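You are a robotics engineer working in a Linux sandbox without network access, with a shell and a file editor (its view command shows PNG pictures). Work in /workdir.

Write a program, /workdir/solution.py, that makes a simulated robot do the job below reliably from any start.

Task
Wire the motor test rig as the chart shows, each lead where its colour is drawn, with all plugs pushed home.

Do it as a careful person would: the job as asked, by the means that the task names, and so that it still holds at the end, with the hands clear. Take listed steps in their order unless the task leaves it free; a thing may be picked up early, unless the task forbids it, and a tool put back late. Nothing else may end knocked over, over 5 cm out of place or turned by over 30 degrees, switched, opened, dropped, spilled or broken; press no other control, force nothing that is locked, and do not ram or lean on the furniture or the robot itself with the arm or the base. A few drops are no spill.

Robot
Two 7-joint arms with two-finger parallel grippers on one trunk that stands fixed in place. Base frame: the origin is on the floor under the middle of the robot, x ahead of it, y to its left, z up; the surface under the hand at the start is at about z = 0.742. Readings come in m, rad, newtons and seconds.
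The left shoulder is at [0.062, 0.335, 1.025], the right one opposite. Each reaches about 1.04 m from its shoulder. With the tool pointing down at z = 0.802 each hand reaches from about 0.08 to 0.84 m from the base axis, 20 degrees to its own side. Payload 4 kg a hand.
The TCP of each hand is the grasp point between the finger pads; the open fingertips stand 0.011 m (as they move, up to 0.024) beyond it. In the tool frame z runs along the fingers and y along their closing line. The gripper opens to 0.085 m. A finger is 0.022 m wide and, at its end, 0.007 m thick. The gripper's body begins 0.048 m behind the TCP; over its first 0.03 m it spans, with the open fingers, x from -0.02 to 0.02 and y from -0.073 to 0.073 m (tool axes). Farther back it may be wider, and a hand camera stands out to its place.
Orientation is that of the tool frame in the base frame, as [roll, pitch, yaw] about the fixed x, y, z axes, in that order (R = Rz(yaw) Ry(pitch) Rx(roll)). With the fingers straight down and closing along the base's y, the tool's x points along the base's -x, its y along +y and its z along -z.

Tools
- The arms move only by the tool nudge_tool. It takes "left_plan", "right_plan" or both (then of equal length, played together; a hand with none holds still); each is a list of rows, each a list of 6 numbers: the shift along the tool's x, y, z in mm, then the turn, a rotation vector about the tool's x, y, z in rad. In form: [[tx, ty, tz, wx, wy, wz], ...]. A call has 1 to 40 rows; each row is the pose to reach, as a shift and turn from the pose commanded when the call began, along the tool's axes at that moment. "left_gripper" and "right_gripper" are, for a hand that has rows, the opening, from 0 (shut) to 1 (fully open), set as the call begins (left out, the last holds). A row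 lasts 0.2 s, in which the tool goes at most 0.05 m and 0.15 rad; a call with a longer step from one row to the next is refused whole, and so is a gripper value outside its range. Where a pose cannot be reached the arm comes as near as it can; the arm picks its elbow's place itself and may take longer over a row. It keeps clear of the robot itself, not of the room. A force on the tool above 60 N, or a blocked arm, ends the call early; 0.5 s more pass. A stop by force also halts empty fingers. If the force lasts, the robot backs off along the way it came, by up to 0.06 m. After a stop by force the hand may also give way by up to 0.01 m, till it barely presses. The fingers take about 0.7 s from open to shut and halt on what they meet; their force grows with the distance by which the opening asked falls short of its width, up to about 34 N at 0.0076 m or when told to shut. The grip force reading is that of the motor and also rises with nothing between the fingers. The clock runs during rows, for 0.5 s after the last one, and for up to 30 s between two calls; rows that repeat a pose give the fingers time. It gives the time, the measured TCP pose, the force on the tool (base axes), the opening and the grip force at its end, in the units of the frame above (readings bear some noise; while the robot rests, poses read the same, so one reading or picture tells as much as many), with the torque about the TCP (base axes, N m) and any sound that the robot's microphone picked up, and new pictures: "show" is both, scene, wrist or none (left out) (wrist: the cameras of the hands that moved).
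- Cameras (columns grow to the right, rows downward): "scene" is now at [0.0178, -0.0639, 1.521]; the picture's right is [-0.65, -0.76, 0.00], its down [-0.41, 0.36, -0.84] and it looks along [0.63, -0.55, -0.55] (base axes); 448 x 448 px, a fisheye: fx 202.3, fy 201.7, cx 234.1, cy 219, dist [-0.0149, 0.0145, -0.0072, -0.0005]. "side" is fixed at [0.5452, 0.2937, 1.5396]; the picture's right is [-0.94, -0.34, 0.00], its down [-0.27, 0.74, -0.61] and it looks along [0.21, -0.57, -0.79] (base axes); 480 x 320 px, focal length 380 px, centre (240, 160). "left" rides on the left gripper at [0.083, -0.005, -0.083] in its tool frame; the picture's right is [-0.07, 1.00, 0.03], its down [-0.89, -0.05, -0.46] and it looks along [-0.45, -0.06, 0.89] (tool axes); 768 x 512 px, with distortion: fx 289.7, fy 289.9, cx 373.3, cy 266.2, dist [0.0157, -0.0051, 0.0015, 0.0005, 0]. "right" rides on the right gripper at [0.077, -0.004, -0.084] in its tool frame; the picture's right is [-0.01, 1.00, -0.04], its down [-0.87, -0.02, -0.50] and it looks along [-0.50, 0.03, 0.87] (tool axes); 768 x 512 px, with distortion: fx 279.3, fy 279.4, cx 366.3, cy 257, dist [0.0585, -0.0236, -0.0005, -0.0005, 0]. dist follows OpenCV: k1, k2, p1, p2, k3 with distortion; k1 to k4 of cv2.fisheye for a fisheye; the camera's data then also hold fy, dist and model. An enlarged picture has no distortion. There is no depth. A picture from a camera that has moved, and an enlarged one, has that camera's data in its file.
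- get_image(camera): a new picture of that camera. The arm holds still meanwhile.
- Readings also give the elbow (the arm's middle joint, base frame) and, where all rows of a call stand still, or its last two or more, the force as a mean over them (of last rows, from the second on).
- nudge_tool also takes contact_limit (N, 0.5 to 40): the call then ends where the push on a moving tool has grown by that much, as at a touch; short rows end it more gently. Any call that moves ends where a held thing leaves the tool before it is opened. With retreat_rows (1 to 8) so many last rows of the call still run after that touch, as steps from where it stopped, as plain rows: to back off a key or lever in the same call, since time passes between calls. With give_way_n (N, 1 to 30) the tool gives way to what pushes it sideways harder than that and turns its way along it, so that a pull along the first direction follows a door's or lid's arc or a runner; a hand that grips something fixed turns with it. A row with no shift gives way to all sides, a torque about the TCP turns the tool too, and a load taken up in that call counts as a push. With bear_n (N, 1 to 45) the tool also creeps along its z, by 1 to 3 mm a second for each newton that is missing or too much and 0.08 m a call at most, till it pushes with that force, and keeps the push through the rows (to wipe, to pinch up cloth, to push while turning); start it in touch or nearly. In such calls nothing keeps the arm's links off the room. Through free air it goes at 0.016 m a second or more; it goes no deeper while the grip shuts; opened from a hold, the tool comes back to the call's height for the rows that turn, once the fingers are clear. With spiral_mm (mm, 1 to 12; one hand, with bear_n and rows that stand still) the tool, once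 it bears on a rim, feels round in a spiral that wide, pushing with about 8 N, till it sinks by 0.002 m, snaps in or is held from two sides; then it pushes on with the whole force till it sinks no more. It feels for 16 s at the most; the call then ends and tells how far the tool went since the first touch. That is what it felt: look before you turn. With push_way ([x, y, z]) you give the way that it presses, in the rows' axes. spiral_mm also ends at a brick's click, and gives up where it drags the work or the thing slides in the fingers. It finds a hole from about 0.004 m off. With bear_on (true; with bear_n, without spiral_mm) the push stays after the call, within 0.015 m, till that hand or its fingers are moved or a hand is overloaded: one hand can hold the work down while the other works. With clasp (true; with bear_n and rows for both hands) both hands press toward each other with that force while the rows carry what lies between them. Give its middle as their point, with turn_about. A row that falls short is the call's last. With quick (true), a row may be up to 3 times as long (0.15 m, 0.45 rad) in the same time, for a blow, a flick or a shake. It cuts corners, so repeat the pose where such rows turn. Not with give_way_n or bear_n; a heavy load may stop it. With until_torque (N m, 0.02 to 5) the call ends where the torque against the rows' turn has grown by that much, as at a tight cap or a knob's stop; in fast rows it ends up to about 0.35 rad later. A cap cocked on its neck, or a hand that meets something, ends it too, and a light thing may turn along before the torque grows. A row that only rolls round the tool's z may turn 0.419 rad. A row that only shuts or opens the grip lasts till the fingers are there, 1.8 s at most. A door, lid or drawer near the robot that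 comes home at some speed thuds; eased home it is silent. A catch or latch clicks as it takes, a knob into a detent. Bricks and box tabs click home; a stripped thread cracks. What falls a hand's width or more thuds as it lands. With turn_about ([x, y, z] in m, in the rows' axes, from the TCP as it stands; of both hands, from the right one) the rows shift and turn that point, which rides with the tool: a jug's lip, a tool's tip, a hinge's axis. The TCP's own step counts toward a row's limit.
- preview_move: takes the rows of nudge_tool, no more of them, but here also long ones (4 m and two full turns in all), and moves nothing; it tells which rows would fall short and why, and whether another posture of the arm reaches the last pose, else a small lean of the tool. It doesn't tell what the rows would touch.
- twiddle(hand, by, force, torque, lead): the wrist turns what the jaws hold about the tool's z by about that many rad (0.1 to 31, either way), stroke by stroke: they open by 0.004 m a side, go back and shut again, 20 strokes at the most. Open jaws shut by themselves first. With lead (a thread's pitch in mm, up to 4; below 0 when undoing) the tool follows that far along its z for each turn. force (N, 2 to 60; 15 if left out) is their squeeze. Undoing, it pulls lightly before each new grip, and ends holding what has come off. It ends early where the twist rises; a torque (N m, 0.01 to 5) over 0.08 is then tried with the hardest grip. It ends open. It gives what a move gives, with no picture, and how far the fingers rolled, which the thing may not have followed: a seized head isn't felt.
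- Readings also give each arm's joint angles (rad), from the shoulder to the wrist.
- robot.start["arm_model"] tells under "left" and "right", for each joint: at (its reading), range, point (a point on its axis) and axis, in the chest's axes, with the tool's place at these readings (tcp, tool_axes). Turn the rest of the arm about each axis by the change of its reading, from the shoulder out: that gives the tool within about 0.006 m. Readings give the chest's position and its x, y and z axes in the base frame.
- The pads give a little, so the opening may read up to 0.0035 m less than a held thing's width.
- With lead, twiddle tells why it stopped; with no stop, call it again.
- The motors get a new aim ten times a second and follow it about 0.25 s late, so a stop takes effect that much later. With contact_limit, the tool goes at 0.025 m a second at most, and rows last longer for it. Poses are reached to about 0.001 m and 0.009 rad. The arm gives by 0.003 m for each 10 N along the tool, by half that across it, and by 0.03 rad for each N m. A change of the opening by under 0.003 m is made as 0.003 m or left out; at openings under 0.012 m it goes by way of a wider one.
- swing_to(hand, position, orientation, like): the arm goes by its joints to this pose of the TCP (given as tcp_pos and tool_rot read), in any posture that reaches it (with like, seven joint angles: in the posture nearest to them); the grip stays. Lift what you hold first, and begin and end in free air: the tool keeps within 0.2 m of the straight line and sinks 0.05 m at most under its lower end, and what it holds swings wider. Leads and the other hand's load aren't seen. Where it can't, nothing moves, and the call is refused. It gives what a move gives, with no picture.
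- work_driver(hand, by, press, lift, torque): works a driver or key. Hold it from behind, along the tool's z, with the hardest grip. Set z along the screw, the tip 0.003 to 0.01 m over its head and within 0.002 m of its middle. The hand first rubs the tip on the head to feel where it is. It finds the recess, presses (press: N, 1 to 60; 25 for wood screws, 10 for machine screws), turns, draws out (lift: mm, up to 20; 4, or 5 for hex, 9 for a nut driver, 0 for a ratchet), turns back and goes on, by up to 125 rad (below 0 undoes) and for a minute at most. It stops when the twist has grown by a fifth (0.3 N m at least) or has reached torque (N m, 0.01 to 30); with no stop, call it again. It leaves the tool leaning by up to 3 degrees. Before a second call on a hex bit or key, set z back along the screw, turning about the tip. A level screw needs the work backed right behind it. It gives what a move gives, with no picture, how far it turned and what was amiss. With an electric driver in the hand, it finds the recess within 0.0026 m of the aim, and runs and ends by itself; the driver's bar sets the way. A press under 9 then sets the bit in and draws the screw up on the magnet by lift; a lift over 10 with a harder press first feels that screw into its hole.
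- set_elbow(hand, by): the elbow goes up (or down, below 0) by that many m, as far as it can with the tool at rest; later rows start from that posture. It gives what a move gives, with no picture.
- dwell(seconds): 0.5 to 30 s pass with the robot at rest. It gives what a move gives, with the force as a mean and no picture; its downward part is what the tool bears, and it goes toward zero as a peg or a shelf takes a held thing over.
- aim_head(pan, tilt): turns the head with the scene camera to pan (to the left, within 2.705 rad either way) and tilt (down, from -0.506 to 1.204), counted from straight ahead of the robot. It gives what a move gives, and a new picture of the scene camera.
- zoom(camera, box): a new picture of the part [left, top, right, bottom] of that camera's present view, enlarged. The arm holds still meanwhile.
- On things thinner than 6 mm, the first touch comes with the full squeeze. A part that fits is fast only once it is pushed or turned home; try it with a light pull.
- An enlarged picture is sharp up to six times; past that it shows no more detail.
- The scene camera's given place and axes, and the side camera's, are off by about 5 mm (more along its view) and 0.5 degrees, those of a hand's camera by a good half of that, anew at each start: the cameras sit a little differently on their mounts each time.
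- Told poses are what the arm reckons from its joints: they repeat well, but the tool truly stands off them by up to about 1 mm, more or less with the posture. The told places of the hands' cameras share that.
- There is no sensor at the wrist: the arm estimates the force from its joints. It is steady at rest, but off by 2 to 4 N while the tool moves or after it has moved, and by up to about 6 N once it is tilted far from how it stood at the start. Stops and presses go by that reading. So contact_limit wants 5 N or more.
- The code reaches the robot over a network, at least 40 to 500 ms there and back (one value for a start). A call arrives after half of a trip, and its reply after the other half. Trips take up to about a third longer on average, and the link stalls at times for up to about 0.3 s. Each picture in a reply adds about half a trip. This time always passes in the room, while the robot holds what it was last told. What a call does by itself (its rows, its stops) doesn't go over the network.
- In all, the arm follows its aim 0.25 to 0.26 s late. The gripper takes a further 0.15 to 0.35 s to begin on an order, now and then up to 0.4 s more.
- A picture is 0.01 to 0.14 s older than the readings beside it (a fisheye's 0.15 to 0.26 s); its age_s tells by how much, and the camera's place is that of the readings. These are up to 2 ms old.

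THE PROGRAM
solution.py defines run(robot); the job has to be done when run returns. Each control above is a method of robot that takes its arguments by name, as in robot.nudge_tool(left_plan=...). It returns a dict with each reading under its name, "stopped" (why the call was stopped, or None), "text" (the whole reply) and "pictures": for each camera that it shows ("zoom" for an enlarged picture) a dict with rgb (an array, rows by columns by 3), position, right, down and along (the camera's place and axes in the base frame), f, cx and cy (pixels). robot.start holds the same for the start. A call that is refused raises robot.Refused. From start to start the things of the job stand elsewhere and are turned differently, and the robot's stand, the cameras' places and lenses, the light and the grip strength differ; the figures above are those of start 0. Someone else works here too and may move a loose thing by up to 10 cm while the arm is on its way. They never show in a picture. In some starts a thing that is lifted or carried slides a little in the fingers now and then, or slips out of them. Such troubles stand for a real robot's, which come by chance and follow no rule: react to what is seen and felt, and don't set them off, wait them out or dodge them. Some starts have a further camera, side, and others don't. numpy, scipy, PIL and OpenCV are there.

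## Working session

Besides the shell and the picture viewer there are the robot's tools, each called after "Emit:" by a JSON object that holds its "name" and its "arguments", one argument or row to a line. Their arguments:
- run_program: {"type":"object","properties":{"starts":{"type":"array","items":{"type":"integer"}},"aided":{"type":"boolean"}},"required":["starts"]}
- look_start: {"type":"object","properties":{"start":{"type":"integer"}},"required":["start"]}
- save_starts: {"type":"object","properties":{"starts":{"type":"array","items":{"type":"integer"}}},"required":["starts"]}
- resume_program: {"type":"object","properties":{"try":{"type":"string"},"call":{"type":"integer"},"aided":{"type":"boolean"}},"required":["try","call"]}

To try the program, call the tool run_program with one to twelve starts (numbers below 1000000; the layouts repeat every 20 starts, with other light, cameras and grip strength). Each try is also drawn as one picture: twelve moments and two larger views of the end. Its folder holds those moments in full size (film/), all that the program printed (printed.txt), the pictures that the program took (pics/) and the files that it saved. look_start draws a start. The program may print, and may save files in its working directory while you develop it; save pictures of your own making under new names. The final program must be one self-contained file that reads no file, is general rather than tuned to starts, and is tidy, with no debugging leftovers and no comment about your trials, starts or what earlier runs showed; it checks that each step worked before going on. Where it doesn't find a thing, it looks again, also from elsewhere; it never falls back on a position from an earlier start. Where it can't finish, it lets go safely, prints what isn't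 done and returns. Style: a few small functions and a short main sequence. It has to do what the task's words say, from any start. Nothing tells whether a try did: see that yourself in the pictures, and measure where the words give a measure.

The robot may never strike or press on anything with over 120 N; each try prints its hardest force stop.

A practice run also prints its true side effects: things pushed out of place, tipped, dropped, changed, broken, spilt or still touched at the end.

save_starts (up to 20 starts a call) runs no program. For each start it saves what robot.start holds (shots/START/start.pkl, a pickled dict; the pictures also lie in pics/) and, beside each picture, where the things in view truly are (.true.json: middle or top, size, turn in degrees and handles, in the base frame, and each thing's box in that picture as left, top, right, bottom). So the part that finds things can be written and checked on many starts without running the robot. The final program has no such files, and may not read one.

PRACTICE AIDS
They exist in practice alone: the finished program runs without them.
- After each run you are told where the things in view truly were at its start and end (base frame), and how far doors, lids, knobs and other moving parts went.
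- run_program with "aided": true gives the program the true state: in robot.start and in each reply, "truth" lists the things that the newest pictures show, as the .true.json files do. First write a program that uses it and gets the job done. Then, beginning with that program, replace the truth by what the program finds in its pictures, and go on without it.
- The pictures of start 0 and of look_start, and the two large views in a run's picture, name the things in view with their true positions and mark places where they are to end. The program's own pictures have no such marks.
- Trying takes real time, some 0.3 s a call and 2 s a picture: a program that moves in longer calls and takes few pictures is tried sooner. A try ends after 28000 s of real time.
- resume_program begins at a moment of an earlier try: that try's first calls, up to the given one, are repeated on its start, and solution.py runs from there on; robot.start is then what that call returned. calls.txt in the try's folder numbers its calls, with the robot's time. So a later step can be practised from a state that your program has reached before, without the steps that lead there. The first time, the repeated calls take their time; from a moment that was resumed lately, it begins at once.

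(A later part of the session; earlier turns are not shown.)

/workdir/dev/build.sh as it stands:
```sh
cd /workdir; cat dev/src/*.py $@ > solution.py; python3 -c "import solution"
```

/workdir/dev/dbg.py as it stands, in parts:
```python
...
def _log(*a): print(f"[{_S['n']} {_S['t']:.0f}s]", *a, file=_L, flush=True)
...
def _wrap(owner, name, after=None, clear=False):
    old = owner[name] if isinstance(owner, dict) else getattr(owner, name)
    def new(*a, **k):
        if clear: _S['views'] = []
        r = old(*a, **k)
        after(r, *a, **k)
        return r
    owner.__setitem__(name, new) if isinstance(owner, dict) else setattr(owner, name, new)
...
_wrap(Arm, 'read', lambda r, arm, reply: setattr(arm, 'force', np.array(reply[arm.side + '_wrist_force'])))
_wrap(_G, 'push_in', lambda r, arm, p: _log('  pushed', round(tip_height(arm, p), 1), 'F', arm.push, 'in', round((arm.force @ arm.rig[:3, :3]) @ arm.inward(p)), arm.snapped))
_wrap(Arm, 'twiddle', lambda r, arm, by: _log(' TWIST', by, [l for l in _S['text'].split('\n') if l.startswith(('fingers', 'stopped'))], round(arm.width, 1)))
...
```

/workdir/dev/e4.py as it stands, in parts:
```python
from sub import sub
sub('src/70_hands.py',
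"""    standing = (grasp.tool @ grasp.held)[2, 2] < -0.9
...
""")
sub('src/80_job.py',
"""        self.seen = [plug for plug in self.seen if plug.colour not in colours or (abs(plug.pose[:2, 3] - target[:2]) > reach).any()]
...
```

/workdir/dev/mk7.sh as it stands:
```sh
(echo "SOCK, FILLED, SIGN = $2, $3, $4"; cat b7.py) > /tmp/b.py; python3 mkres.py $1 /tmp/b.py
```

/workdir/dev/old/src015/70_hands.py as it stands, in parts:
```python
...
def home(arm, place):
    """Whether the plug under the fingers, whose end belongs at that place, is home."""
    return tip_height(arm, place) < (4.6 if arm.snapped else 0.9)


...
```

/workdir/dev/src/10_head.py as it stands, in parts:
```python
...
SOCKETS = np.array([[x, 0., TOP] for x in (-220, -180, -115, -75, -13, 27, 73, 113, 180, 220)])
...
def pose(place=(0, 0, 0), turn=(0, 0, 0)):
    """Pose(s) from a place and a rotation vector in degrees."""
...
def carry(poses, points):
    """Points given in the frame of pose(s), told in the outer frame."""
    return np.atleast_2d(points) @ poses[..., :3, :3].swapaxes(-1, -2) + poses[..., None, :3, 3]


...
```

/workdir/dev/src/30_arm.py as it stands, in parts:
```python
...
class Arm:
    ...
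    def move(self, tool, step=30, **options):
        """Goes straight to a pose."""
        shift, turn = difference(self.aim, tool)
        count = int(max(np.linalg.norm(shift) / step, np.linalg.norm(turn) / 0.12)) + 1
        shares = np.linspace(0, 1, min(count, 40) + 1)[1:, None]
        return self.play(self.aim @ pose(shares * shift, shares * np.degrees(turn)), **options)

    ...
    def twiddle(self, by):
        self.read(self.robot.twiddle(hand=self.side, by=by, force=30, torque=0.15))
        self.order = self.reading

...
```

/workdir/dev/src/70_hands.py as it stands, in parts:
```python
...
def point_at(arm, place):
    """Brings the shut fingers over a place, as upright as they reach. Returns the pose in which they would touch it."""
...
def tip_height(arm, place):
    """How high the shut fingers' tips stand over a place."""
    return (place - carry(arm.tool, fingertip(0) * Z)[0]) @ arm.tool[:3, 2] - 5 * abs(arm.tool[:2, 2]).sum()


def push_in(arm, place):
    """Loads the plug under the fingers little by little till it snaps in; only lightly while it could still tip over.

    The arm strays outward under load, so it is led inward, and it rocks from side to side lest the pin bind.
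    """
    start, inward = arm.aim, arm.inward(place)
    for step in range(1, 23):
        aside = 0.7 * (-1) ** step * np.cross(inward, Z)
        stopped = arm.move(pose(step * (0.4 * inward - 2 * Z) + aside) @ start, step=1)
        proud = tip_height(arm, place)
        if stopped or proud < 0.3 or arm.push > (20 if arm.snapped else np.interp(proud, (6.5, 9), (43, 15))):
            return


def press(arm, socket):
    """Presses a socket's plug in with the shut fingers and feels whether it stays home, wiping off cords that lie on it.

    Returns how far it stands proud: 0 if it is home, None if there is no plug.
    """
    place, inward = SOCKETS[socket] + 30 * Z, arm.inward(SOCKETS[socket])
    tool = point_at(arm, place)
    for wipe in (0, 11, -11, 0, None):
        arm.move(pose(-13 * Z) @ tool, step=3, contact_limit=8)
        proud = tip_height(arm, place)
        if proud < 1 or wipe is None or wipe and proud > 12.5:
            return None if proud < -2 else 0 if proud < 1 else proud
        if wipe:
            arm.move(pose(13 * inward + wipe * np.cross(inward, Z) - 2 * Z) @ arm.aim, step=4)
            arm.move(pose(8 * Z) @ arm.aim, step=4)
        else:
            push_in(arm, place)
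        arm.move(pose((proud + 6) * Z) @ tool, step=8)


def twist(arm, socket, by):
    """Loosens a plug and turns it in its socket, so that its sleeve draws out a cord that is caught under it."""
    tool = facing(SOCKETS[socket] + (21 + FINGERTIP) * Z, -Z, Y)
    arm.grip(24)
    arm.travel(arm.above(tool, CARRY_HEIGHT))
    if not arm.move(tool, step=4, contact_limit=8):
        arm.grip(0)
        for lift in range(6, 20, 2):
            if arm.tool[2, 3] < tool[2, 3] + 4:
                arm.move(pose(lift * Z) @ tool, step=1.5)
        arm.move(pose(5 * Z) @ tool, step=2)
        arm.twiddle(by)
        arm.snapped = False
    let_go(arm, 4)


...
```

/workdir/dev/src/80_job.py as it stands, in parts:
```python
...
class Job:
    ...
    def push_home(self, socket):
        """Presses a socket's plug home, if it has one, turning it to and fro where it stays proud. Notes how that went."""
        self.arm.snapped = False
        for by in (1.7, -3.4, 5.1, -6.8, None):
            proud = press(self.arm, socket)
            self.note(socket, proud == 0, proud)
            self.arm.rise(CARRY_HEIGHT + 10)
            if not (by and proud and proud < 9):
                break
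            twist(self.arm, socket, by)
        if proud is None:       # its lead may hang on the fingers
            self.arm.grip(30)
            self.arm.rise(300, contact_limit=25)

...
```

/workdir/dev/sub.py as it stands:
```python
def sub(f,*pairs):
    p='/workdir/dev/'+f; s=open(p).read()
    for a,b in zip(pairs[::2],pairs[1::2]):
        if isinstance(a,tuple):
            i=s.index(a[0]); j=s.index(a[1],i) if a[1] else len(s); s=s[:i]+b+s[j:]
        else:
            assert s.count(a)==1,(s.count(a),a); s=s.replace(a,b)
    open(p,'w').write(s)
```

Emit:
{"name": "resume_program", "arguments": {
  "try": "029_start307",
  "call": 175
}}

```text
start 307: the program ran to its end; ended at 455 s after 81 calls; force stops 1, the hardest at 70 N; side effects: none; picture: runs/032_start307/film.png
truly, at the start (base frame, m): black lead middle [0.69, -0.101, 0.745]; black plug middle [0.623, 0.018, 0.738], turned 171.0 degrees; black plug middle [0.687, -0.208, 0.741], turned -113.0 degrees; red lead middle [0.724, -0.035, 0.738]; red plug middle [0.701, 0.039, 0.738], turned 137.0 degrees; red plug middle [0.761, -0.152, 0.738], turned -147.0 degrees; orange lead middle [0.695, -0.432, 0.741]; orange plug middle [0.682, -0.533, 0.739], turned 176.0 degrees; orange plug middle [0.641, -0.443, 0.739], turned 59.0 degrees; yellow lead middle [0.7, -0.483, 0.741]; yellow plug middle [0.646, -0.513, 0.738], turned -67.0 degrees; yellow plug middle [0.669, -0.585, 0.738], turned -110.0 degrees; blue lead middle [0.715, -0.469, 0.745]; blue plug middle [0.743, -0.423, 0.738], turned 116.0 degrees; blue plug middle [0.652, -0.548, 0.738], turned 154.0 degrees; knurled nut middle [0.554, 0.181, 0.74], turned -44.0 degrees
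truly, at the end (base frame, m): black lead middle [0.654, -0.04, 0.759]; black plug middle [0.632, 0.014, 0.738], turned 174.0 degrees; black plug middle [0.583, -0.038, 0.778], turned 125.0 degrees; red lead middle [0.727, -0.035, 0.738]; red plug middle [0.702, 0.04, 0.738], turned 121.0 degrees; red plug middle [0.76, -0.152, 0.738], turned -149.0 degrees; orange lead middle [0.695, -0.432, 0.741]; orange plug middle [0.682, -0.533, 0.739], turned 176.0 degrees; orange plug middle [0.641, -0.443, 0.739], turned 59.0 degrees; yellow lead middle [0.7, -0.483, 0.741]; yellow plug middle [0.646, -0.513, 0.738], turned -67.0 degrees; yellow plug middle [0.669, -0.585, 0.738], turned -110.0 degrees; blue lead middle [0.715, -0.469, 0.745]; blue plug middle [0.743, -0.423, 0.738], turned 116.0 degrees; blue plug middle [0.652, -0.548, 0.738], turned 154.0 degrees; black detector middle [0.645, 0.152, 0.744], turned -92.0 degrees
TIME [0]
sim 455 real 123 cpu 1
```

```bash
cd /workdir; grep -v TOUCH runs/032*/log.txt | cut -c1-80 | sed 's/\[[0-9]* [0-9]*s\] *//' | tr '\n' '|'; cp runs/032*/seq.png view/a.png
```

```text
pushed 0.1 F 35.5 in 6 False|play {} the force on the tool passed its limit at 70 N (the readings|pushed 2.1 F 2.3 in 1 False|PRESS 0 1.9 h 1.9 False|REJECT 0|mv 91.0 87.0 -10.3 16.7|mv 93.0 87.1 -14.5 16.7|mv 95.0 94.2 -6.9 16.7|mv 90.0 94.2 3.1 16.7|TWIST 1.7 ['fingers rolled: 1.693'] 25.2|pushed 0.1 F 18.7 in 3 False|PRESS 0 0 h -0.1 False|END real 123 cpu 1|
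```

View /workdir/view/a.png

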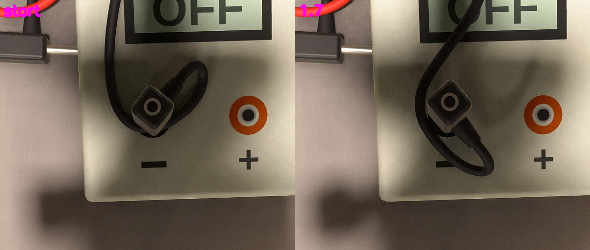

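```bash
cd /workdir/dev; grep TOUCH ../runs/032*/log.txt | cut -c1-100; python3 - <<'E'
from sub import sub
sub('src/70_hands.py',
("def push_in(","def twist("),
'''def push_in(arm, place):
    """Loads the plug under the fingers little by little, only lightly while it could tip over. Tells if it went home.

    The arm strays outward under load, so it is led inward, and it rocks from side to side lest the pin bind.
    """
    start, inward, most = arm.aim, arm.inward(place), 43
    arm.snapped = False
    for step in range(1, 23):
        aside = 0.7 * (-1) ** step * np.cross(inward, Z)
        stopped = arm.move(pose(step * (0.4 * inward - 2 * Z) + aside) @ start, step=1)
        proud = tip_height(arm, place)
        if arm.snapped:
            most = min(most, arm.push + 7)
        if stopped or proud < 0.3 or arm.push > np.interp(proud, (6.5, 9), (most, 15)):
            break
    return arm.snapped or proud < 1


def press(arm, socket):
    """Presses a socket's plug in with the shut fingers and feels whether it stays home, wiping off cords that lie on it.

    Returns how far it stands proud: 0 if it is home, None if there is no plug.
    """
    place, inward = SOCKETS[socket] + 30 * Z, arm.inward(SOCKETS[socket])
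    tool, pushed = point_at(arm, place), False
    for wipe in (0, 11, -11, 0, None):
        arm.move(pose(-13 * Z) @ tool, step=3, contact_limit=8)
        proud = tip_height(arm, place)
        if proud < 1 or wipe is None or (proud > 12.5 if wipe else pushed):
            return None if proud < -2 else 0 if proud < 1 else proud
        if wipe:
            arm.move(pose(13 * inward + wipe * np.cross(inward, Z) - 2 * Z) @ arm.aim, step=4)
            arm.move(pose(8 * Z) @ arm.aim, step=4)
        else:
            pushed = push_in(arm, place)
        arm.move(pose((proud + 6) * Z) @ tool, step=8)


''',
"""        arm.twiddle(by)
        arm.snapped = False
""","""        arm.twiddle(by)
""")
sub('src/80_job.py',"        self.arm.snapped = False\n","")
E
sh mk7.sh 029_start307 0 "()" -1
```

```text
[8 353s]   play {'contact_limit': 8} TOUCH  at [-219.7    0.    96.9] d [ 0.3  0.  16.1] F [-0.9  0.
[24 372s]   play {'contact_limit': 8} TOUCH  at [-220.3   -0.3   96.8] d [-0.3 -0.3 16. ] F [ 0.5 -0
[28 378s]   play {'contact_limit': 8} TOUCH  at [-219.8   -0.3   97.4] d [ 0.2 -0.3 16.6] F [ 1.5 -0
[32 384s]   play {'contact_limit': 8} TOUCH  at [-221.     0.2   97.6] d [-1.   0.2 16.8] F [ 0.1 -1
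[48 403s]   play {'contact_limit': 8} TOUCH  at [-221.     0.5   95.7] d [-1.   0.5 14.9] F [ 0.8 -0
[68 439s]   play {'contact_limit': 8} TOUCH  at [-220.3   -0.5  100.4] d [-0.3 -0.5 19.6] F [-0.6 -1
[80 454s]   play {'contact_limit': 8} TOUCH  at [-220.1    0.2   93.7] d [-0.1  0.2 12.9] F [-0.9 -1
```

Emit:
{"name": "resume_program", "arguments": {
  "try": "029_start307",
  "call": 175
}}

```text
start 307: the program ran to its end; ended at 537 s after 129 calls; force stops 1, the hardest at 93 N; side effects: none; picture: runs/033_start307/film.png
truly, at the start (base frame, m): black lead middle [0.69, -0.101, 0.745]; black plug middle [0.623, 0.018, 0.738], turned 171.0 degrees; black plug middle [0.687, -0.208, 0.741], turned -113.0 degrees; red lead middle [0.724, -0.035, 0.738]; red plug middle [0.701, 0.039, 0.738], turned 137.0 degrees; red plug middle [0.761, -0.152, 0.738], turned -147.0 degrees; orange lead middle [0.695, -0.432, 0.741]; orange plug middle [0.682, -0.533, 0.739], turned 176.0 degrees; orange plug middle [0.641, -0.443, 0.739], turned 59.0 degrees; yellow lead middle [0.7, -0.483, 0.741]; yellow plug middle [0.646, -0.513, 0.738], turned -67.0 degrees; yellow plug middle [0.669, -0.585, 0.738], turned -110.0 degrees; blue lead middle [0.715, -0.469, 0.745]; blue plug middle [0.743, -0.423, 0.738], turned 116.0 degrees; blue plug middle [0.652, -0.548, 0.738], turned 154.0 degrees; knurled nut middle [0.554, 0.181, 0.74], turned -44.0 degrees
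truly, at the end (base frame, m): black lead middle [0.65, -0.039, 0.76]; black plug middle [0.632, 0.014, 0.738], turned 171.0 degrees; black plug middle [0.583, -0.039, 0.778], turned 125.0 degrees; red lead middle [0.727, -0.035, 0.738]; red plug middle [0.702, 0.04, 0.738], turned 121.0 degrees; red plug middle [0.76, -0.152, 0.738], turned -149.0 degrees; orange lead middle [0.695, -0.432, 0.741]; orange plug middle [0.682, -0.533, 0.739], turned 176.0 degrees; orange plug middle [0.641, -0.443, 0.739], turned 59.0 degrees; yellow lead middle [0.7, -0.483, 0.741]; yellow plug middle [0.646, -0.513, 0.738], turned -67.0 degrees; yellow plug middle [0.669, -0.585, 0.738], turned -110.0 degrees; blue lead middle [0.715, -0.469, 0.745]; blue plug middle [0.652, -0.548, 0.738], turned 154.0 degrees; black detector middle [0.645, 0.152, 0.744], turned -92.0 degrees; square pillar middle [0.756, 0.128, 0.799], turned -62.0 degrees
TIME [0]
sim 536 real 225 cpu 1
```

```bash
cd /workdir; cat > dev/sq.sh <<'E'
cd /workdir; d=$(ls -d runs/0* | tail -1); cat $d/log.txt | sed "s/\[[0-9]* [0-9]*s\] *//; s/play {'contact_limit': 8} TOUCH at.* \([0-9.]*\) *\] d .*/T\1/" | cut -c1-80 | tr '\n' '|'; cp $d/seq.png view/a.png
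E
sh dev/sq.sh
```

```text
play {'contact_limit': 8} TOUCH  at [-219.9   -0.4   96.9] d [ 0.1 -0.4 16.1] F |pushed -0.1 F 36.5 in 5 False|play {'contact_limit': 8} TOUCH  at [-220.3   -0.2   96.6] d [-0.3 -0.2 15.8] F |play {'contact_limit': 8} TOUCH  at [-219.9    0.6   97.2] d [ 0.1  0.6 16.4] F |play {'contact_limit': 8} TOUCH  at [-219.8    0.2   97.4] d [ 0.2  0.2 16.6] F |PRESS 0 3.6 h 3.6 False|REJECT 0|mv 91.0 84.4 -11.9 16.7|mv 93.0 91.3 -7.0 16.7|mv 90.0 91.3 0.7 16.7|TWIST -1.7 ['fingers rolled: -1.693'] 25.2|play {'contact_limit': 8} TOUCH  at [-219.9   -0.7   99.7] d [ 0.1 -0.7 18.9] F |pushed 1.2 F 44.2 in 4 False|play {'contact_limit': 8} TOUCH  at [-220.     0.3   96.9] d [-0.   0.3 16.1] F |play {'contact_limit': 8} TOUCH  at [-220.2   -0.1   97.1] d [-0.2 -0.1 16.3] F |play {'contact_limit': 8} TOUCH  at [-219.7    0.    97.2] d [ 0.3  0.  16.4] F |play {} the force on the tool passed its limit at 93 N (the readings are from af|pushed 1.8 F 4.2 in 2 False|play {'contact_limit': 8} TOUCH  at [-220.4    1.5   96.1] d [-0.4  1.5 15.3] F |PRESS 0 2.3 h 2.3 False|REJECT 0|mv 91.0 86.2 -9.8 16.7|mv 93.0 91.1 -7.2 16.7|mv 90.0 92.2 1.2 16.7|TWIST 3.4 ['fingers rolled: 3.403'] 25.2|play {'contact_limit': 8} TOUCH  at [-219.7    0.4   99.8] d [ 0.3  0.4 19. ] F |pushed -0.2 F 18.9 in 2 False|play {'contact_limit': 8} TOUCH  at [-220.3    0.2   93.8] d [-0.3  0.2 13. ] F |PRESS 0 0 h 0.0 False|END real 225 cpu 1|
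```

View /workdir/view/a.png

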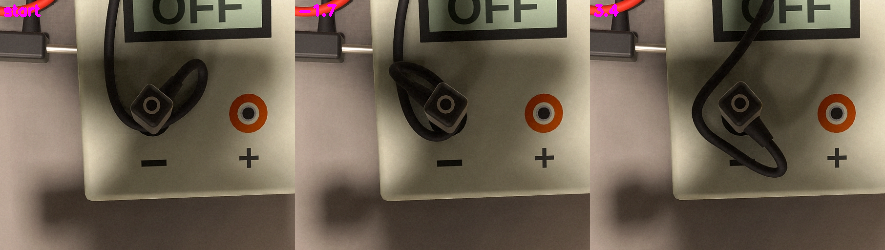

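```bash
cd /workdir/dev; cat > b8.py <<'E'
SOCK = 0
def test(job):
    arm = job.arm; arm.shut = True
    place, inward = SOCKETS[SOCK] + 30 * Z, arm.inward(SOCKETS[SOCK]); across = np.cross(inward, Z)
    tool = point_at(arm, place)
    for name, dz, lead, rock, row in (('rock', 2, .2, 0.7, 1), ('still', 2, .2, 0, 1), ('plain', 2, 0, 0, 1)) * 6:
        arm.move(pose(-13 * Z) @ tool, step=3, contact_limit=8)
        start = arm.aim; o = [f'{tip_height(arm, place):.1f}']
        for step in range(1, 25):
            stopped = arm.move(pose(step * dz * (lead * inward - Z) + rock * (-1) ** step * across) @ start, step=row)
            F = arm.force @ arm.rig[:3, :3]; d = carry(arm.tool, 24 * Z)[0] - place
            if F[2] > 30 or stopped: o.append(f"{F[2]:.0f}({F @ inward:.0f},{F @ across:.0f}|{tip_height(arm, place):.1f})")
            if stopped: o.append('SPIKE ' + stopped.split(' at ')[1][:5])
            if stopped or arm.push > 43: break
        _log('EXP', name, *o)
        arm.move(pose(10 * Z) @ tool, step=8)
    raise TimeoutError
E
python3 mkres.py 029_start307 b8.py
```

```text
(no output)
```

Emit:
{"name": "resume_program", "arguments": {
  "try": "029_start307",
  "call": 175
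}}

```text
start 307: the program ran to its end; ended at 758 s after 350 calls; force stops 4, the hardest at 94 N; side effects: none; picture: runs/034_start307/film.png
truly, at the start (base frame, m): black lead middle [0.69, -0.101, 0.745]; black plug middle [0.623, 0.018, 0.738], turned 171.0 degrees; black plug middle [0.687, -0.208, 0.741], turned -113.0 degrees; red lead middle [0.724, -0.035, 0.738]; red plug middle [0.701, 0.039, 0.738], turned 137.0 degrees; red plug middle [0.761, -0.152, 0.738], turned -147.0 degrees; orange lead middle [0.695, -0.432, 0.741]; orange plug middle [0.682, -0.533, 0.739], turned 176.0 degrees; orange plug middle [0.641, -0.443, 0.739], turned 59.0 degrees; yellow lead middle [0.7, -0.483, 0.741]; yellow plug middle [0.646, -0.513, 0.738], turned -67.0 degrees; yellow plug middle [0.669, -0.585, 0.738], turned -110.0 degrees; blue lead middle [0.715, -0.469, 0.745]; blue plug middle [0.743, -0.423, 0.738], turned 116.0 degrees; blue plug middle [0.652, -0.548, 0.738], turned 154.0 degrees; knurled nut middle [0.554, 0.181, 0.74], turned -44.0 degrees
truly, at the end (base frame, m): black lead middle [0.656, -0.034, 0.761]; black plug middle [0.632, 0.014, 0.738], turned 168.0 degrees; black plug middle [0.588, -0.039, 0.781], turned -144.0 degrees; red lead middle [0.727, -0.035, 0.738]; red plug middle [0.702, 0.04, 0.738], turned 121.0 degrees; red plug middle [0.76, -0.152, 0.738], turned -149.0 degrees; orange lead middle [0.695, -0.432, 0.741]; orange plug middle [0.682, -0.533, 0.739], turned 176.0 degrees; orange plug middle [0.641, -0.443, 0.739], turned 59.0 degrees; yellow lead middle [0.7, -0.483, 0.741]; yellow plug middle [0.646, -0.513, 0.738], turned -67.0 degrees; yellow plug middle [0.669, -0.585, 0.738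], turned -110.0 degrees; blue lead middle [0.715, -0.469, 0.745]; blue plug middle [0.652, -0.548, 0.738], turned 154.0 degrees; black detector middle [0.645, 0.152, 0.744], turned -92.0 degrees; knurled nut middle [0.554, 0.181, 0.74], turned -44.0 degrees
TIME []
sim 758 real 436 cpu 1
```

```bash
cd /workdir; grep EXP runs/034*/log.txt | cut -d' ' -f4-
```

```text
rock 3.0 31(5,0|1.5) 33(5,1|1.4) 35(5,1|-0.2) 38(6,2|-0.1) 41(6,-0|-0.1) 43(6,2|-0.1)
still 2.3 31(4,0|1.9) 32(4,1|0.7) 34(4,1|0.7) 37(5,1|0.7) 40(5,1|0.7) 43(6,1|0.7) 45(6,1|0.7)
plain 2.5 32(11,0|2.4) 35(12,0|2.4) 38(14,0|2.3) 41(15,0|2.3) 44(16,0|2.0)
rock 2.7 30(5,1|2.3) 32(6,0|1.6) -0(0,-1|1.8) SPIKE 80 N 
still 1.7 30(5,0|-0.2) 32(5,0|-0.2) 35(7,1|1.7) 38(7,-0|1.7) 40(7,1|1.6) 43(8,0|1.6)
plain 3.3 31(9,0|1.8) 33(10,0|1.8) 36(11,0|1.7) 39(12,-0|1.7) 42(13,-0|1.7) 45(14,-0|1.7)
rock 3.4 -1(1,-0|3.1) SPIKE 89 N 
still 2.0 -1(-0,1|2.3) SPIKE 86 N 
plain 2.0 30(12,0|1.8) 33(13,0|1.7) 36(14,0|1.7) 39(15,0|1.6) 42(16,0|1.5) 43(17,1|0.6)
rock 15.8 30(5,-2|2.0) 33(5,-0|1.9) 34(5,-1|0.9) 36(6,-1|1.3) 39(6,-2|1.3) 42(6,-1|1.3) 45(7,-3|1.3)
still 15.5 32(4,-1|1.3) 35(4,-1|1.3) 38(5,-1|1.3) 40(5,-1|1.3) 43(7,-1|1.3)
plain 16.2 31(11,-1|2.7) 34(13,-1|2.7) 35(12,0|1.6) 40(13,-1|1.9) 42(14,-1|1.8) 45(15,-1|1.8)
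rock 15.7 -1(-1,1|2.4) SPIKE 94 N 
still 2.2 31(5,-0|2.0) 34(6,0|1.8) 34(3,-2|1.6) 37(3,-1|1.5) 40(3,-1|1.4) 42(4,-0|1.4) 43(3,-0|1.3)
plain 3.0 33(11,-0|2.7) 35(12,-1|2.4) 36(13,-0|1.6) 39(14,-0|1.6) 42(15,-0|1.6) 45(16,-0|1.6)
rock 3.2 33(4,-2|1.5) 35(5,-0|1.5) 38(6,-2|1.5) 41(6,0|1.4) 43(6,-2|1.4)
still 3.1 31(5,-0|1.6) 34(5,-1|1.6) 36(5,-1|1.6) 38(5,-1|1.6) 41(7,-0|1.6) 44(7,-1|1.6)
plain 3.3 30(11,1|2.0) 32(12,1|1.6) 35(13,1|1.6) 38(14,1|1.6) 41(15,1|1.6) 44(16,0|1.6)
```

```bash
cd /workdir; ls runs/029_start307; sed -n 140,146p runs/029_start307/calls.txt | cut -c1-300
```

```text
calls.txt
ev.pkl
film
film.png
log.txt
pics
printed.txt
solution.py
140 302.3 s nudge_tool
141 303.5 s nudge_tool
142 304.6 s nudge_tool
143 305.8 s nudge_tool
144 307.0 s nudge_tool
145 308.1 s nudge_tool
146 309.3 s nudge_tool
```

```bash
cd /workdir/dev; python3 - <<'E'
from sub import sub
sub('dbg.py',"_wrap(_G, 'push_in', lambda r, arm, p: _log('  pushed', round(tip_height(arm, p), 1), 'F', arm.push, 'in', round((arm.force @ arm.rig[:3, :3]) @ arm.inward(p)), arm.snapped))",
"""_th = tip_height; _S['steps'] = []
_wrap(_G, 'tip_height', lambda r, arm, p: _S['steps'].append(f"{arm.push:.0f}:{r:.1f}" + '*' * ('snap' in _S['text'].partition('heard:')[2])))
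_pi = push_in
def push_in(arm, p, *a):
    _S['steps'] = _S['steps'][-1:]; r = _pi(arm, p, *a)
    _log('  pushed', round(_th(arm, p), 1), 'F', arm.push, r, *_S['steps']); return r""")
E
echo "_S['cap'] = 750" > x2.py; cd ..; sh dev/build.sh dev/dbg.py dev/x2.py
```

```text
(no output)
```

Emit:
{"name": "run_program", "arguments": {
  "starts": [305,307,318,304]
}}

```text
start 305: the program ran to its end; ended at 799 s after 328 calls; force stops 0; side effects: none; picture: runs/035_start305/film.png
truly, at the start (base frame, m): black lead middle [0.726, -0.104, 0.751]; black plug middle [0.679, -0.169, 0.748], turned 179.0 degrees; black plug middle [0.68, -0.095, 0.744], turned -41.0 degrees; red lead middle [0.774, -0.138, 0.753]; red plug middle [0.752, -0.2, 0.744], turned -169.0 degrees; red plug middle [0.812, -0.185, 0.744], turned -156.0 degrees; orange lead middle [0.753, -0.137, 0.75]; orange plug middle [0.766, 0.014, 0.744], turned -3.0 degrees; orange plug middle [0.698, -0.235, 0.747], turned -29.0 degrees; yellow lead middle [0.761, -0.295, 0.75]; yellow plug middle [0.693, -0.29, 0.746], turned 3.0 degrees; yellow plug middle [0.726, -0.252, 0.746], turned -161.0 degrees; blue lead middle [0.805, -0.505, 0.746]; blue plug middle [0.789, -0.542, 0.748], turned 85.0 degrees; blue plug middle [0.794, -0.408, 0.745], turned -15.0 degrees; knurled nut middle [0.584, 0.133, 0.745], turned -54.0 degrees
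truly, at the end (base frame, m): black lead middle [0.726, -0.104, 0.751]; black plug middle [0.679, -0.169, 0.748], turned 179.0 degrees; black plug middle [0.68, -0.095, 0.744], turned -42.0 degrees; red lead middle [0.774, -0.138, 0.754]; red plug middle [0.752, -0.2, 0.744], turned -165.0 degrees; red plug middle [0.813, -0.185, 0.744], turned -157.0 degrees; orange lead middle [0.752, -0.134, 0.751]; orange plug middle [0.767, 0.016, 0.744], turned -7.0 degrees; orange plug middle [0.697, -0.241, 0.744], turned -5.0 degrees; yellow lead middle [0.58, -0.381, 0.789]; yellow plug middle [0.621, -0.438, 0.784], turned -98.0 degrees; yellow plug middle [0.615, -0.331, 0.784], turned -90.0 degrees; blue lead middle [0.743, -0.482, 0.766]; blue plug middle [0.758, -0.513, 0.745], turned -116.0 degrees; blue plug middle [0.623, -0.479, 0.789], turned -109.0 degrees; crossbar middle [0.533, 0.385, 0.748], turned -73.0 degrees
TIME [6, 8]
sim 799 real 929 cpu 89

start 307: the program ran to its end; ended at 793 s after 415 calls; force stops 0; side effects: none; picture: runs/035_start307/film.png
truly, at the start (base frame, m): black lead middle [0.69, -0.101, 0.745]; black plug middle [0.623, 0.018, 0.738], turned 171.0 degrees; black plug middle [0.687, -0.208, 0.741], turned -113.0 degrees; red lead middle [0.724, -0.035, 0.738]; red plug middle [0.701, 0.039, 0.738], turned 137.0 degrees; red plug middle [0.761, -0.152, 0.738], turned -147.0 degrees; orange lead middle [0.695, -0.432, 0.741]; orange plug middle [0.682, -0.533, 0.739], turned 176.0 degrees; orange plug middle [0.641, -0.443, 0.739], turned 59.0 degrees; yellow lead middle [0.7, -0.483, 0.741]; yellow plug middle [0.646, -0.513, 0.738], turned -67.0 degrees; yellow plug middle [0.669, -0.585,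 0.738], turned -110.0 degrees; blue lead middle [0.715, -0.469, 0.745]; blue plug middle [0.743, -0.423, 0.738], turned 116.0 degrees; blue plug middle [0.652, -0.548, 0.738], turned 154.0 degrees; knurled nut middle [0.554, 0.181, 0.74], turned -44.0 degrees
truly, at the end (base frame, m): black lead middle [0.594, -0.138, 0.777]; black plug middle [0.589, -0.038, 0.783], turned -106.0 degrees; black plug middle [0.567, -0.239, 0.778], turned 11.0 degrees; red lead middle [0.781, -0.061, 0.736]; red plug middle [0.763, 0.029, 0.738], turned -179.0 degrees; red plug middle [0.765, -0.159, 0.738], turned -170.0 degrees; orange lead middle [0.695, -0.432, 0.741]; orange plug middle [0.682, -0.533, 0.739], turned 176.0 degrees; orange plug middle [0.641, -0.443, 0.739], turned 59.0 degrees; yellow lead middle [0.7, -0.483, 0.741]; yellow plug middle [0.646, -0.513, 0.738], turned -67.0 degrees; yellow plug middle [0.669, -0.585, 0.738], turned -110.0 degrees; blue lead middle [0.715, -0.469, 0.745]; blue plug middle [0.743, -0.423, 0.738], turned 116.0 degrees; blue plug middle [0.652, -0.548, 0.738], turned 154.0 degrees
TIME [4]
sim 793 real 954 cpu 91

start 318: the program ran to its end; ended at 776 s after 348 calls; force stops 0; side effects: none; picture: runs/035_start318/film.png
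truly, at the start (base frame, m): black lead middle [0.848, -0.07, 0.744]; black plug middle [0.771, -0.036, 0.748], turned 76.0 degrees; black plug middle [0.807, -0.034, 0.747], turned -55.0 degrees; red lead middle [0.661, -0.22, 0.774]; red plug middle [0.669, -0.108, 0.747], turned -134.0 degrees; red plug middle [0.67, -0.188, 0.747], turned 34.0 degrees; orange lead middle [0.764, -0.078, 0.745]; orange plug middle [0.715, 0.068, 0.747], turned 145.0 degrees; orange plug middle [0.758, -0.098, 0.747], turned -164.0 degrees; yellow lead middle [0.678, -0.383, 0.75]; yellow plug middle [0.661, -0.485, 0.75], turned 138.0 degrees; yellow plug middle [0.689, -0.242, 0.748], turned 180.0 degrees; blue lead middle [0.741, -0.442, 0.745]; blue plug middle [0.678, -0.341, 0.748], turned -14.0 degrees; blue plug middle [0.768, -0.548, 0.748], turned 156.0 degrees; crossbar middle [0.57, 0.38, 0.751], turned -109.0 degrees
truly, at the end (base frame, m): black lead middle [0.679, -0.272, 0.782]; black plug middle [0.726, -0.295, 0.747], turned -123.0 degrees; black plug middle [0.586, -0.232, 0.787], turned -129.0 degrees; red lead middle [0.662, -0.109, 0.781]; red plug middle [0.587, -0.13, 0.787], turned -132.0 degrees; red plug middle [0.589, -0.062, 0.787], turned -88.0 degrees; orange lead middle [0.763, -0.078, 0.745]; orange plug middle [0.715, 0.068, 0.747], turned 140.0 degrees; orange plug middle [0.758, -0.097, 0.748], turned -171.0 degrees; yellow lead middle [0.677, -0.382, 0.75]; yellow plug middle [0.661, -0.485, 0.75], turned 138.0 degrees; yellow plug middle [0.687, -0.241, 0.748], turned 179.0 degrees; blue lead middle [0.741, -0.442, 0.745]; blue plug middle [0.678, -0.341, 0.748], turned -14.0 degrees; blue plug middle [0.768, -0.548, 0.748], turned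 156.0 degrees
TIME [1, 2, 4]
sim 776 real 891 cpu 87

start 304: the program ran to its end; ended at 779 s after 387 calls; force stops 0; side effects: none; picture: runs/035_start304/film.png
truly, at the start (base frame, m): black lead middle [0.629, 0.553, 0.752]; black plug middle [0.612, 0.557, 0.75], turned 154.0 degrees; black plug middle [0.622, 0.468, 0.75], turned -177.0 degrees; red lead middle [0.69, 0.452, 0.752]; red plug middle [0.673, 0.365, 0.75], turned -32.0 degrees; red plug middle [0.737, 0.381, 0.75], turned 127.0 degrees; orange lead middle [0.629, 0.439, 0.754]; orange plug middle [0.703, 0.307, 0.755], turned -5.0 degrees; orange plug middle [0.541, 0.575, 0.75], turned 14.0 degrees; yellow lead middle [0.75, 0.294, 0.755]; yellow plug middle [0.625, 0.329, 0.75], turned -46.0 degrees; yellow plug middle [0.82, 0.209, 0.75], turned -155.0 degrees; blue lead middle [0.871, 0.128, 0.748]; blue plug middle [0.916, 0.076, 0.751], turned -87.0 degrees; blue plug middle [0.836, 0.041, 0.75], turned -162.0 degrees; square pillar middle [0.475, 0.657, 0.811], turned -87.0 degrees
truly, at the end (base frame, m): black lead middle [0.552, 0.32, 0.79]; black plug middle [0.455, 0.39, 0.79], turned -67.0 degrees; black plug middle [0.589, 0.23, 0.79], turned -95.0 degrees; red lead middle [0.732, 0.421, 0.752]; red plug middle [0.666, 0.362, 0.75], turned -53.0 degrees; red plug middle [0.701, 0.345, 0.75], turned 76.0 degrees; orange lead middle [0.655, 0.453, 0.75]; orange plug middle [0.692, 0.31, 0.755], turned -8.0 degrees; orange plug middle [0.603, 0.596, 0.75], turned 26.0 degrees; yellow lead middle [0.739, 0.143, 0.795]; yellow plug middle [0.644, 0.163, 0.79], turned -107.0 degrees; yellow plug middle [0.712, 0.081, 0.79], turned -119.0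 degrees; blue lead middle [0.871, 0.128, 0.748]; blue plug middle [0.916, 0.076, 0.751], turned -87.0 degrees; blue plug middle [0.836, 0.041, 0.75], turned -162.0 degrees; square pillar middle [0.475, 0.657, 0.811], turned -87.0 degrees
TIME [0, 4, 6, 8]
sim 778 real 981 cpu 75
```

```bash
cd /workdir; for d in runs/035*; do echo $d; grep "pushed\|PRESS\|TWIST\|passed" $d/log.txt | cut -d']' -f2- | cut -c1-200; done
```

```text
runs/035_start304
   pushed -0.1 F 24.1 True 2:5.4 6:5.3 10:5.5 14:5.2 18:4.9 20:4.4 19:2.6 20:0.4* 24:-0.1
  PRESS 0 0 h 0.1 True
   pushed 0.0 F 22.6 True 2:5.8 4:5.8 8:5.7 11:5.7 13:5.3 17:5.3 19:5.2 20:4.9 24:4.9 23:2.7 23:0.0*
  PRESS 4 0 h 0.0 True
   pushed 0.0 F 25.0 True 2:6.3 5:6.5 8:6.5 11:6.4 13:6.2 15:6.1 18:6.0 19:5.4 22:5.4 23:4.6 25:4.6 27:2.8 25:0.0*
  PRESS 6 0 h 0.2 True
   pushed -0.1 F 23.4 True 2:5.8 4:5.9 6:5.7 8:5.8 10:5.7 12:5.6 15:5.4 17:5.2 18:4.9 21:4.7 22:3.7 21:1.6 24:1.6 23:-0.1*
  PRESS 8 0 h 0.3 True
runs/035_start305
  PRESS 6 None h -14.4 False
   pushed -0.4 F 30.3 True 1:6.0 3:5.9 6:5.8 9:5.8 12:5.8 15:5.7 18:5.7 19:4.5 22:4.3 25:4.4 28:4.1 29:4.0 29:1.3* 30:-0.4
  PRESS 8 0 h 0.0 True
   pushed -0.0 F 21.7 True 2:5.1 5:5.0 8:5.0 10:4.9 13:4.8 16:4.8 19:4.5 21:4.2 20:1.4 22:-0.0*
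  PRESS 6 0 h -0.1 True
runs/035_start307
  PRESS 4 None h -13.6 False
   pushed 1.8 F 44.7 False 0:5.4 3:5.4 6:5.3 10:5.3 13:5.1 16:4.5 17:4.1 20:3.4 21:1.9 25:1.9 28:1.9 31:1.8 35:1.8 38:1.8 41:1.8 45:1.8
   pushed 1.4 F 44.4 False 0:3.5 3:3.5 6:3.3 10:3.3 13:3.3 17:3.3 20:3.0 20:1.6 25:1.5 26:1.5 32:1.5 33:1.5 38:1.5 40:1.5 44:1.4
  PRESS 4 3.4 h 3.4 False
  TWIST 1.7 ['fingers rolled: 1.693'] 18.7
   pushed 1.7 F 37.0 True 1:6.0 4:6.2 6:6.1 9:6.0 12:5.5 14:4.7 16:4.4 18:3.1 20:2.5 24:2.5 27:2.4 30:2.4 29:2.1* 30:1.2 37:1.7
  PRESS 4 3.3 h 3.3 True
  TWIST -3.4 ['fingers rolled: -3.403'] 18.7
   pushed -0.1 F 21.5 True -1:6.2 4:6.1 6:6.0 9:5.9 12:5.3 14:4.8 16:4.3 17:2.6 16:1.2 18:0.8 22:-0.1
  PRESS 4 0 h -0.0 False
runs/035_start318
   pushed -0.3 F 19.1 True 1:5.8 4:5.7 7:5.5 10:5.4 13:5.4 16:5.2 18:5.0 20:4.8 19:2.7 19:-0.3*
  PRESS 2 0 h 0.2 True
   pushed -0.5 F 20.5 True 1:5.8 4:5.8 7:5.8 9:5.8 12:5.8 15:5.7 17:5.7 20:5.4 20:3.9 19:0.9* 20:-0.5
  PRESS 1 0 h -0.0 True
   pushed -0.0 F 18.4 True 1:5.0 4:4.9 7:4.9 10:4.8 14:4.8 17:4.7 19:4.1 18:1.7 18:-0.0*
  PRESS 4 0 h 0.1 True
```

```bash
cd /workdir/dev; python3 - <<'E'
from sub import sub
sub('src/70_hands.py',
("def push_in(","def press("),
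'''def push_in(arm, place):
    """Loads the plug under the fingers little by little, only lightly while it could tip over. Tells if it gave way.

    The arm strays outward under load, so it is led inward, and it rocks from side to side lest the pin bind.
    Once the plug slides it gets little more load: what stops it then is a cord, which must not be crushed.
    """
    start, inward = arm.aim, arm.inward(place)
    aside, most, sliding, arm.snapped = 0.7 * np.cross(inward, Z), 43, False, False
    for step in range(1, 23):
        stopped = arm.move(pose(step * (0.4 * inward - 2 * Z) + aside) @ start, step=1)
        proud = tip_height(arm, place)
        if sliding := sliding or arm.snapped or proud < 3.2:
            most = min(most, max(arm.push + 5.5, 19))
        else:
            aside = -aside
        if stopped or proud < 0.3 or arm.push > np.interp(proud, (6.5, 9), (most, 15)):
            break
    return sliding


''')
E
cd ..; sh dev/build.sh dev/dbg.py
```

```text
(no output)
```

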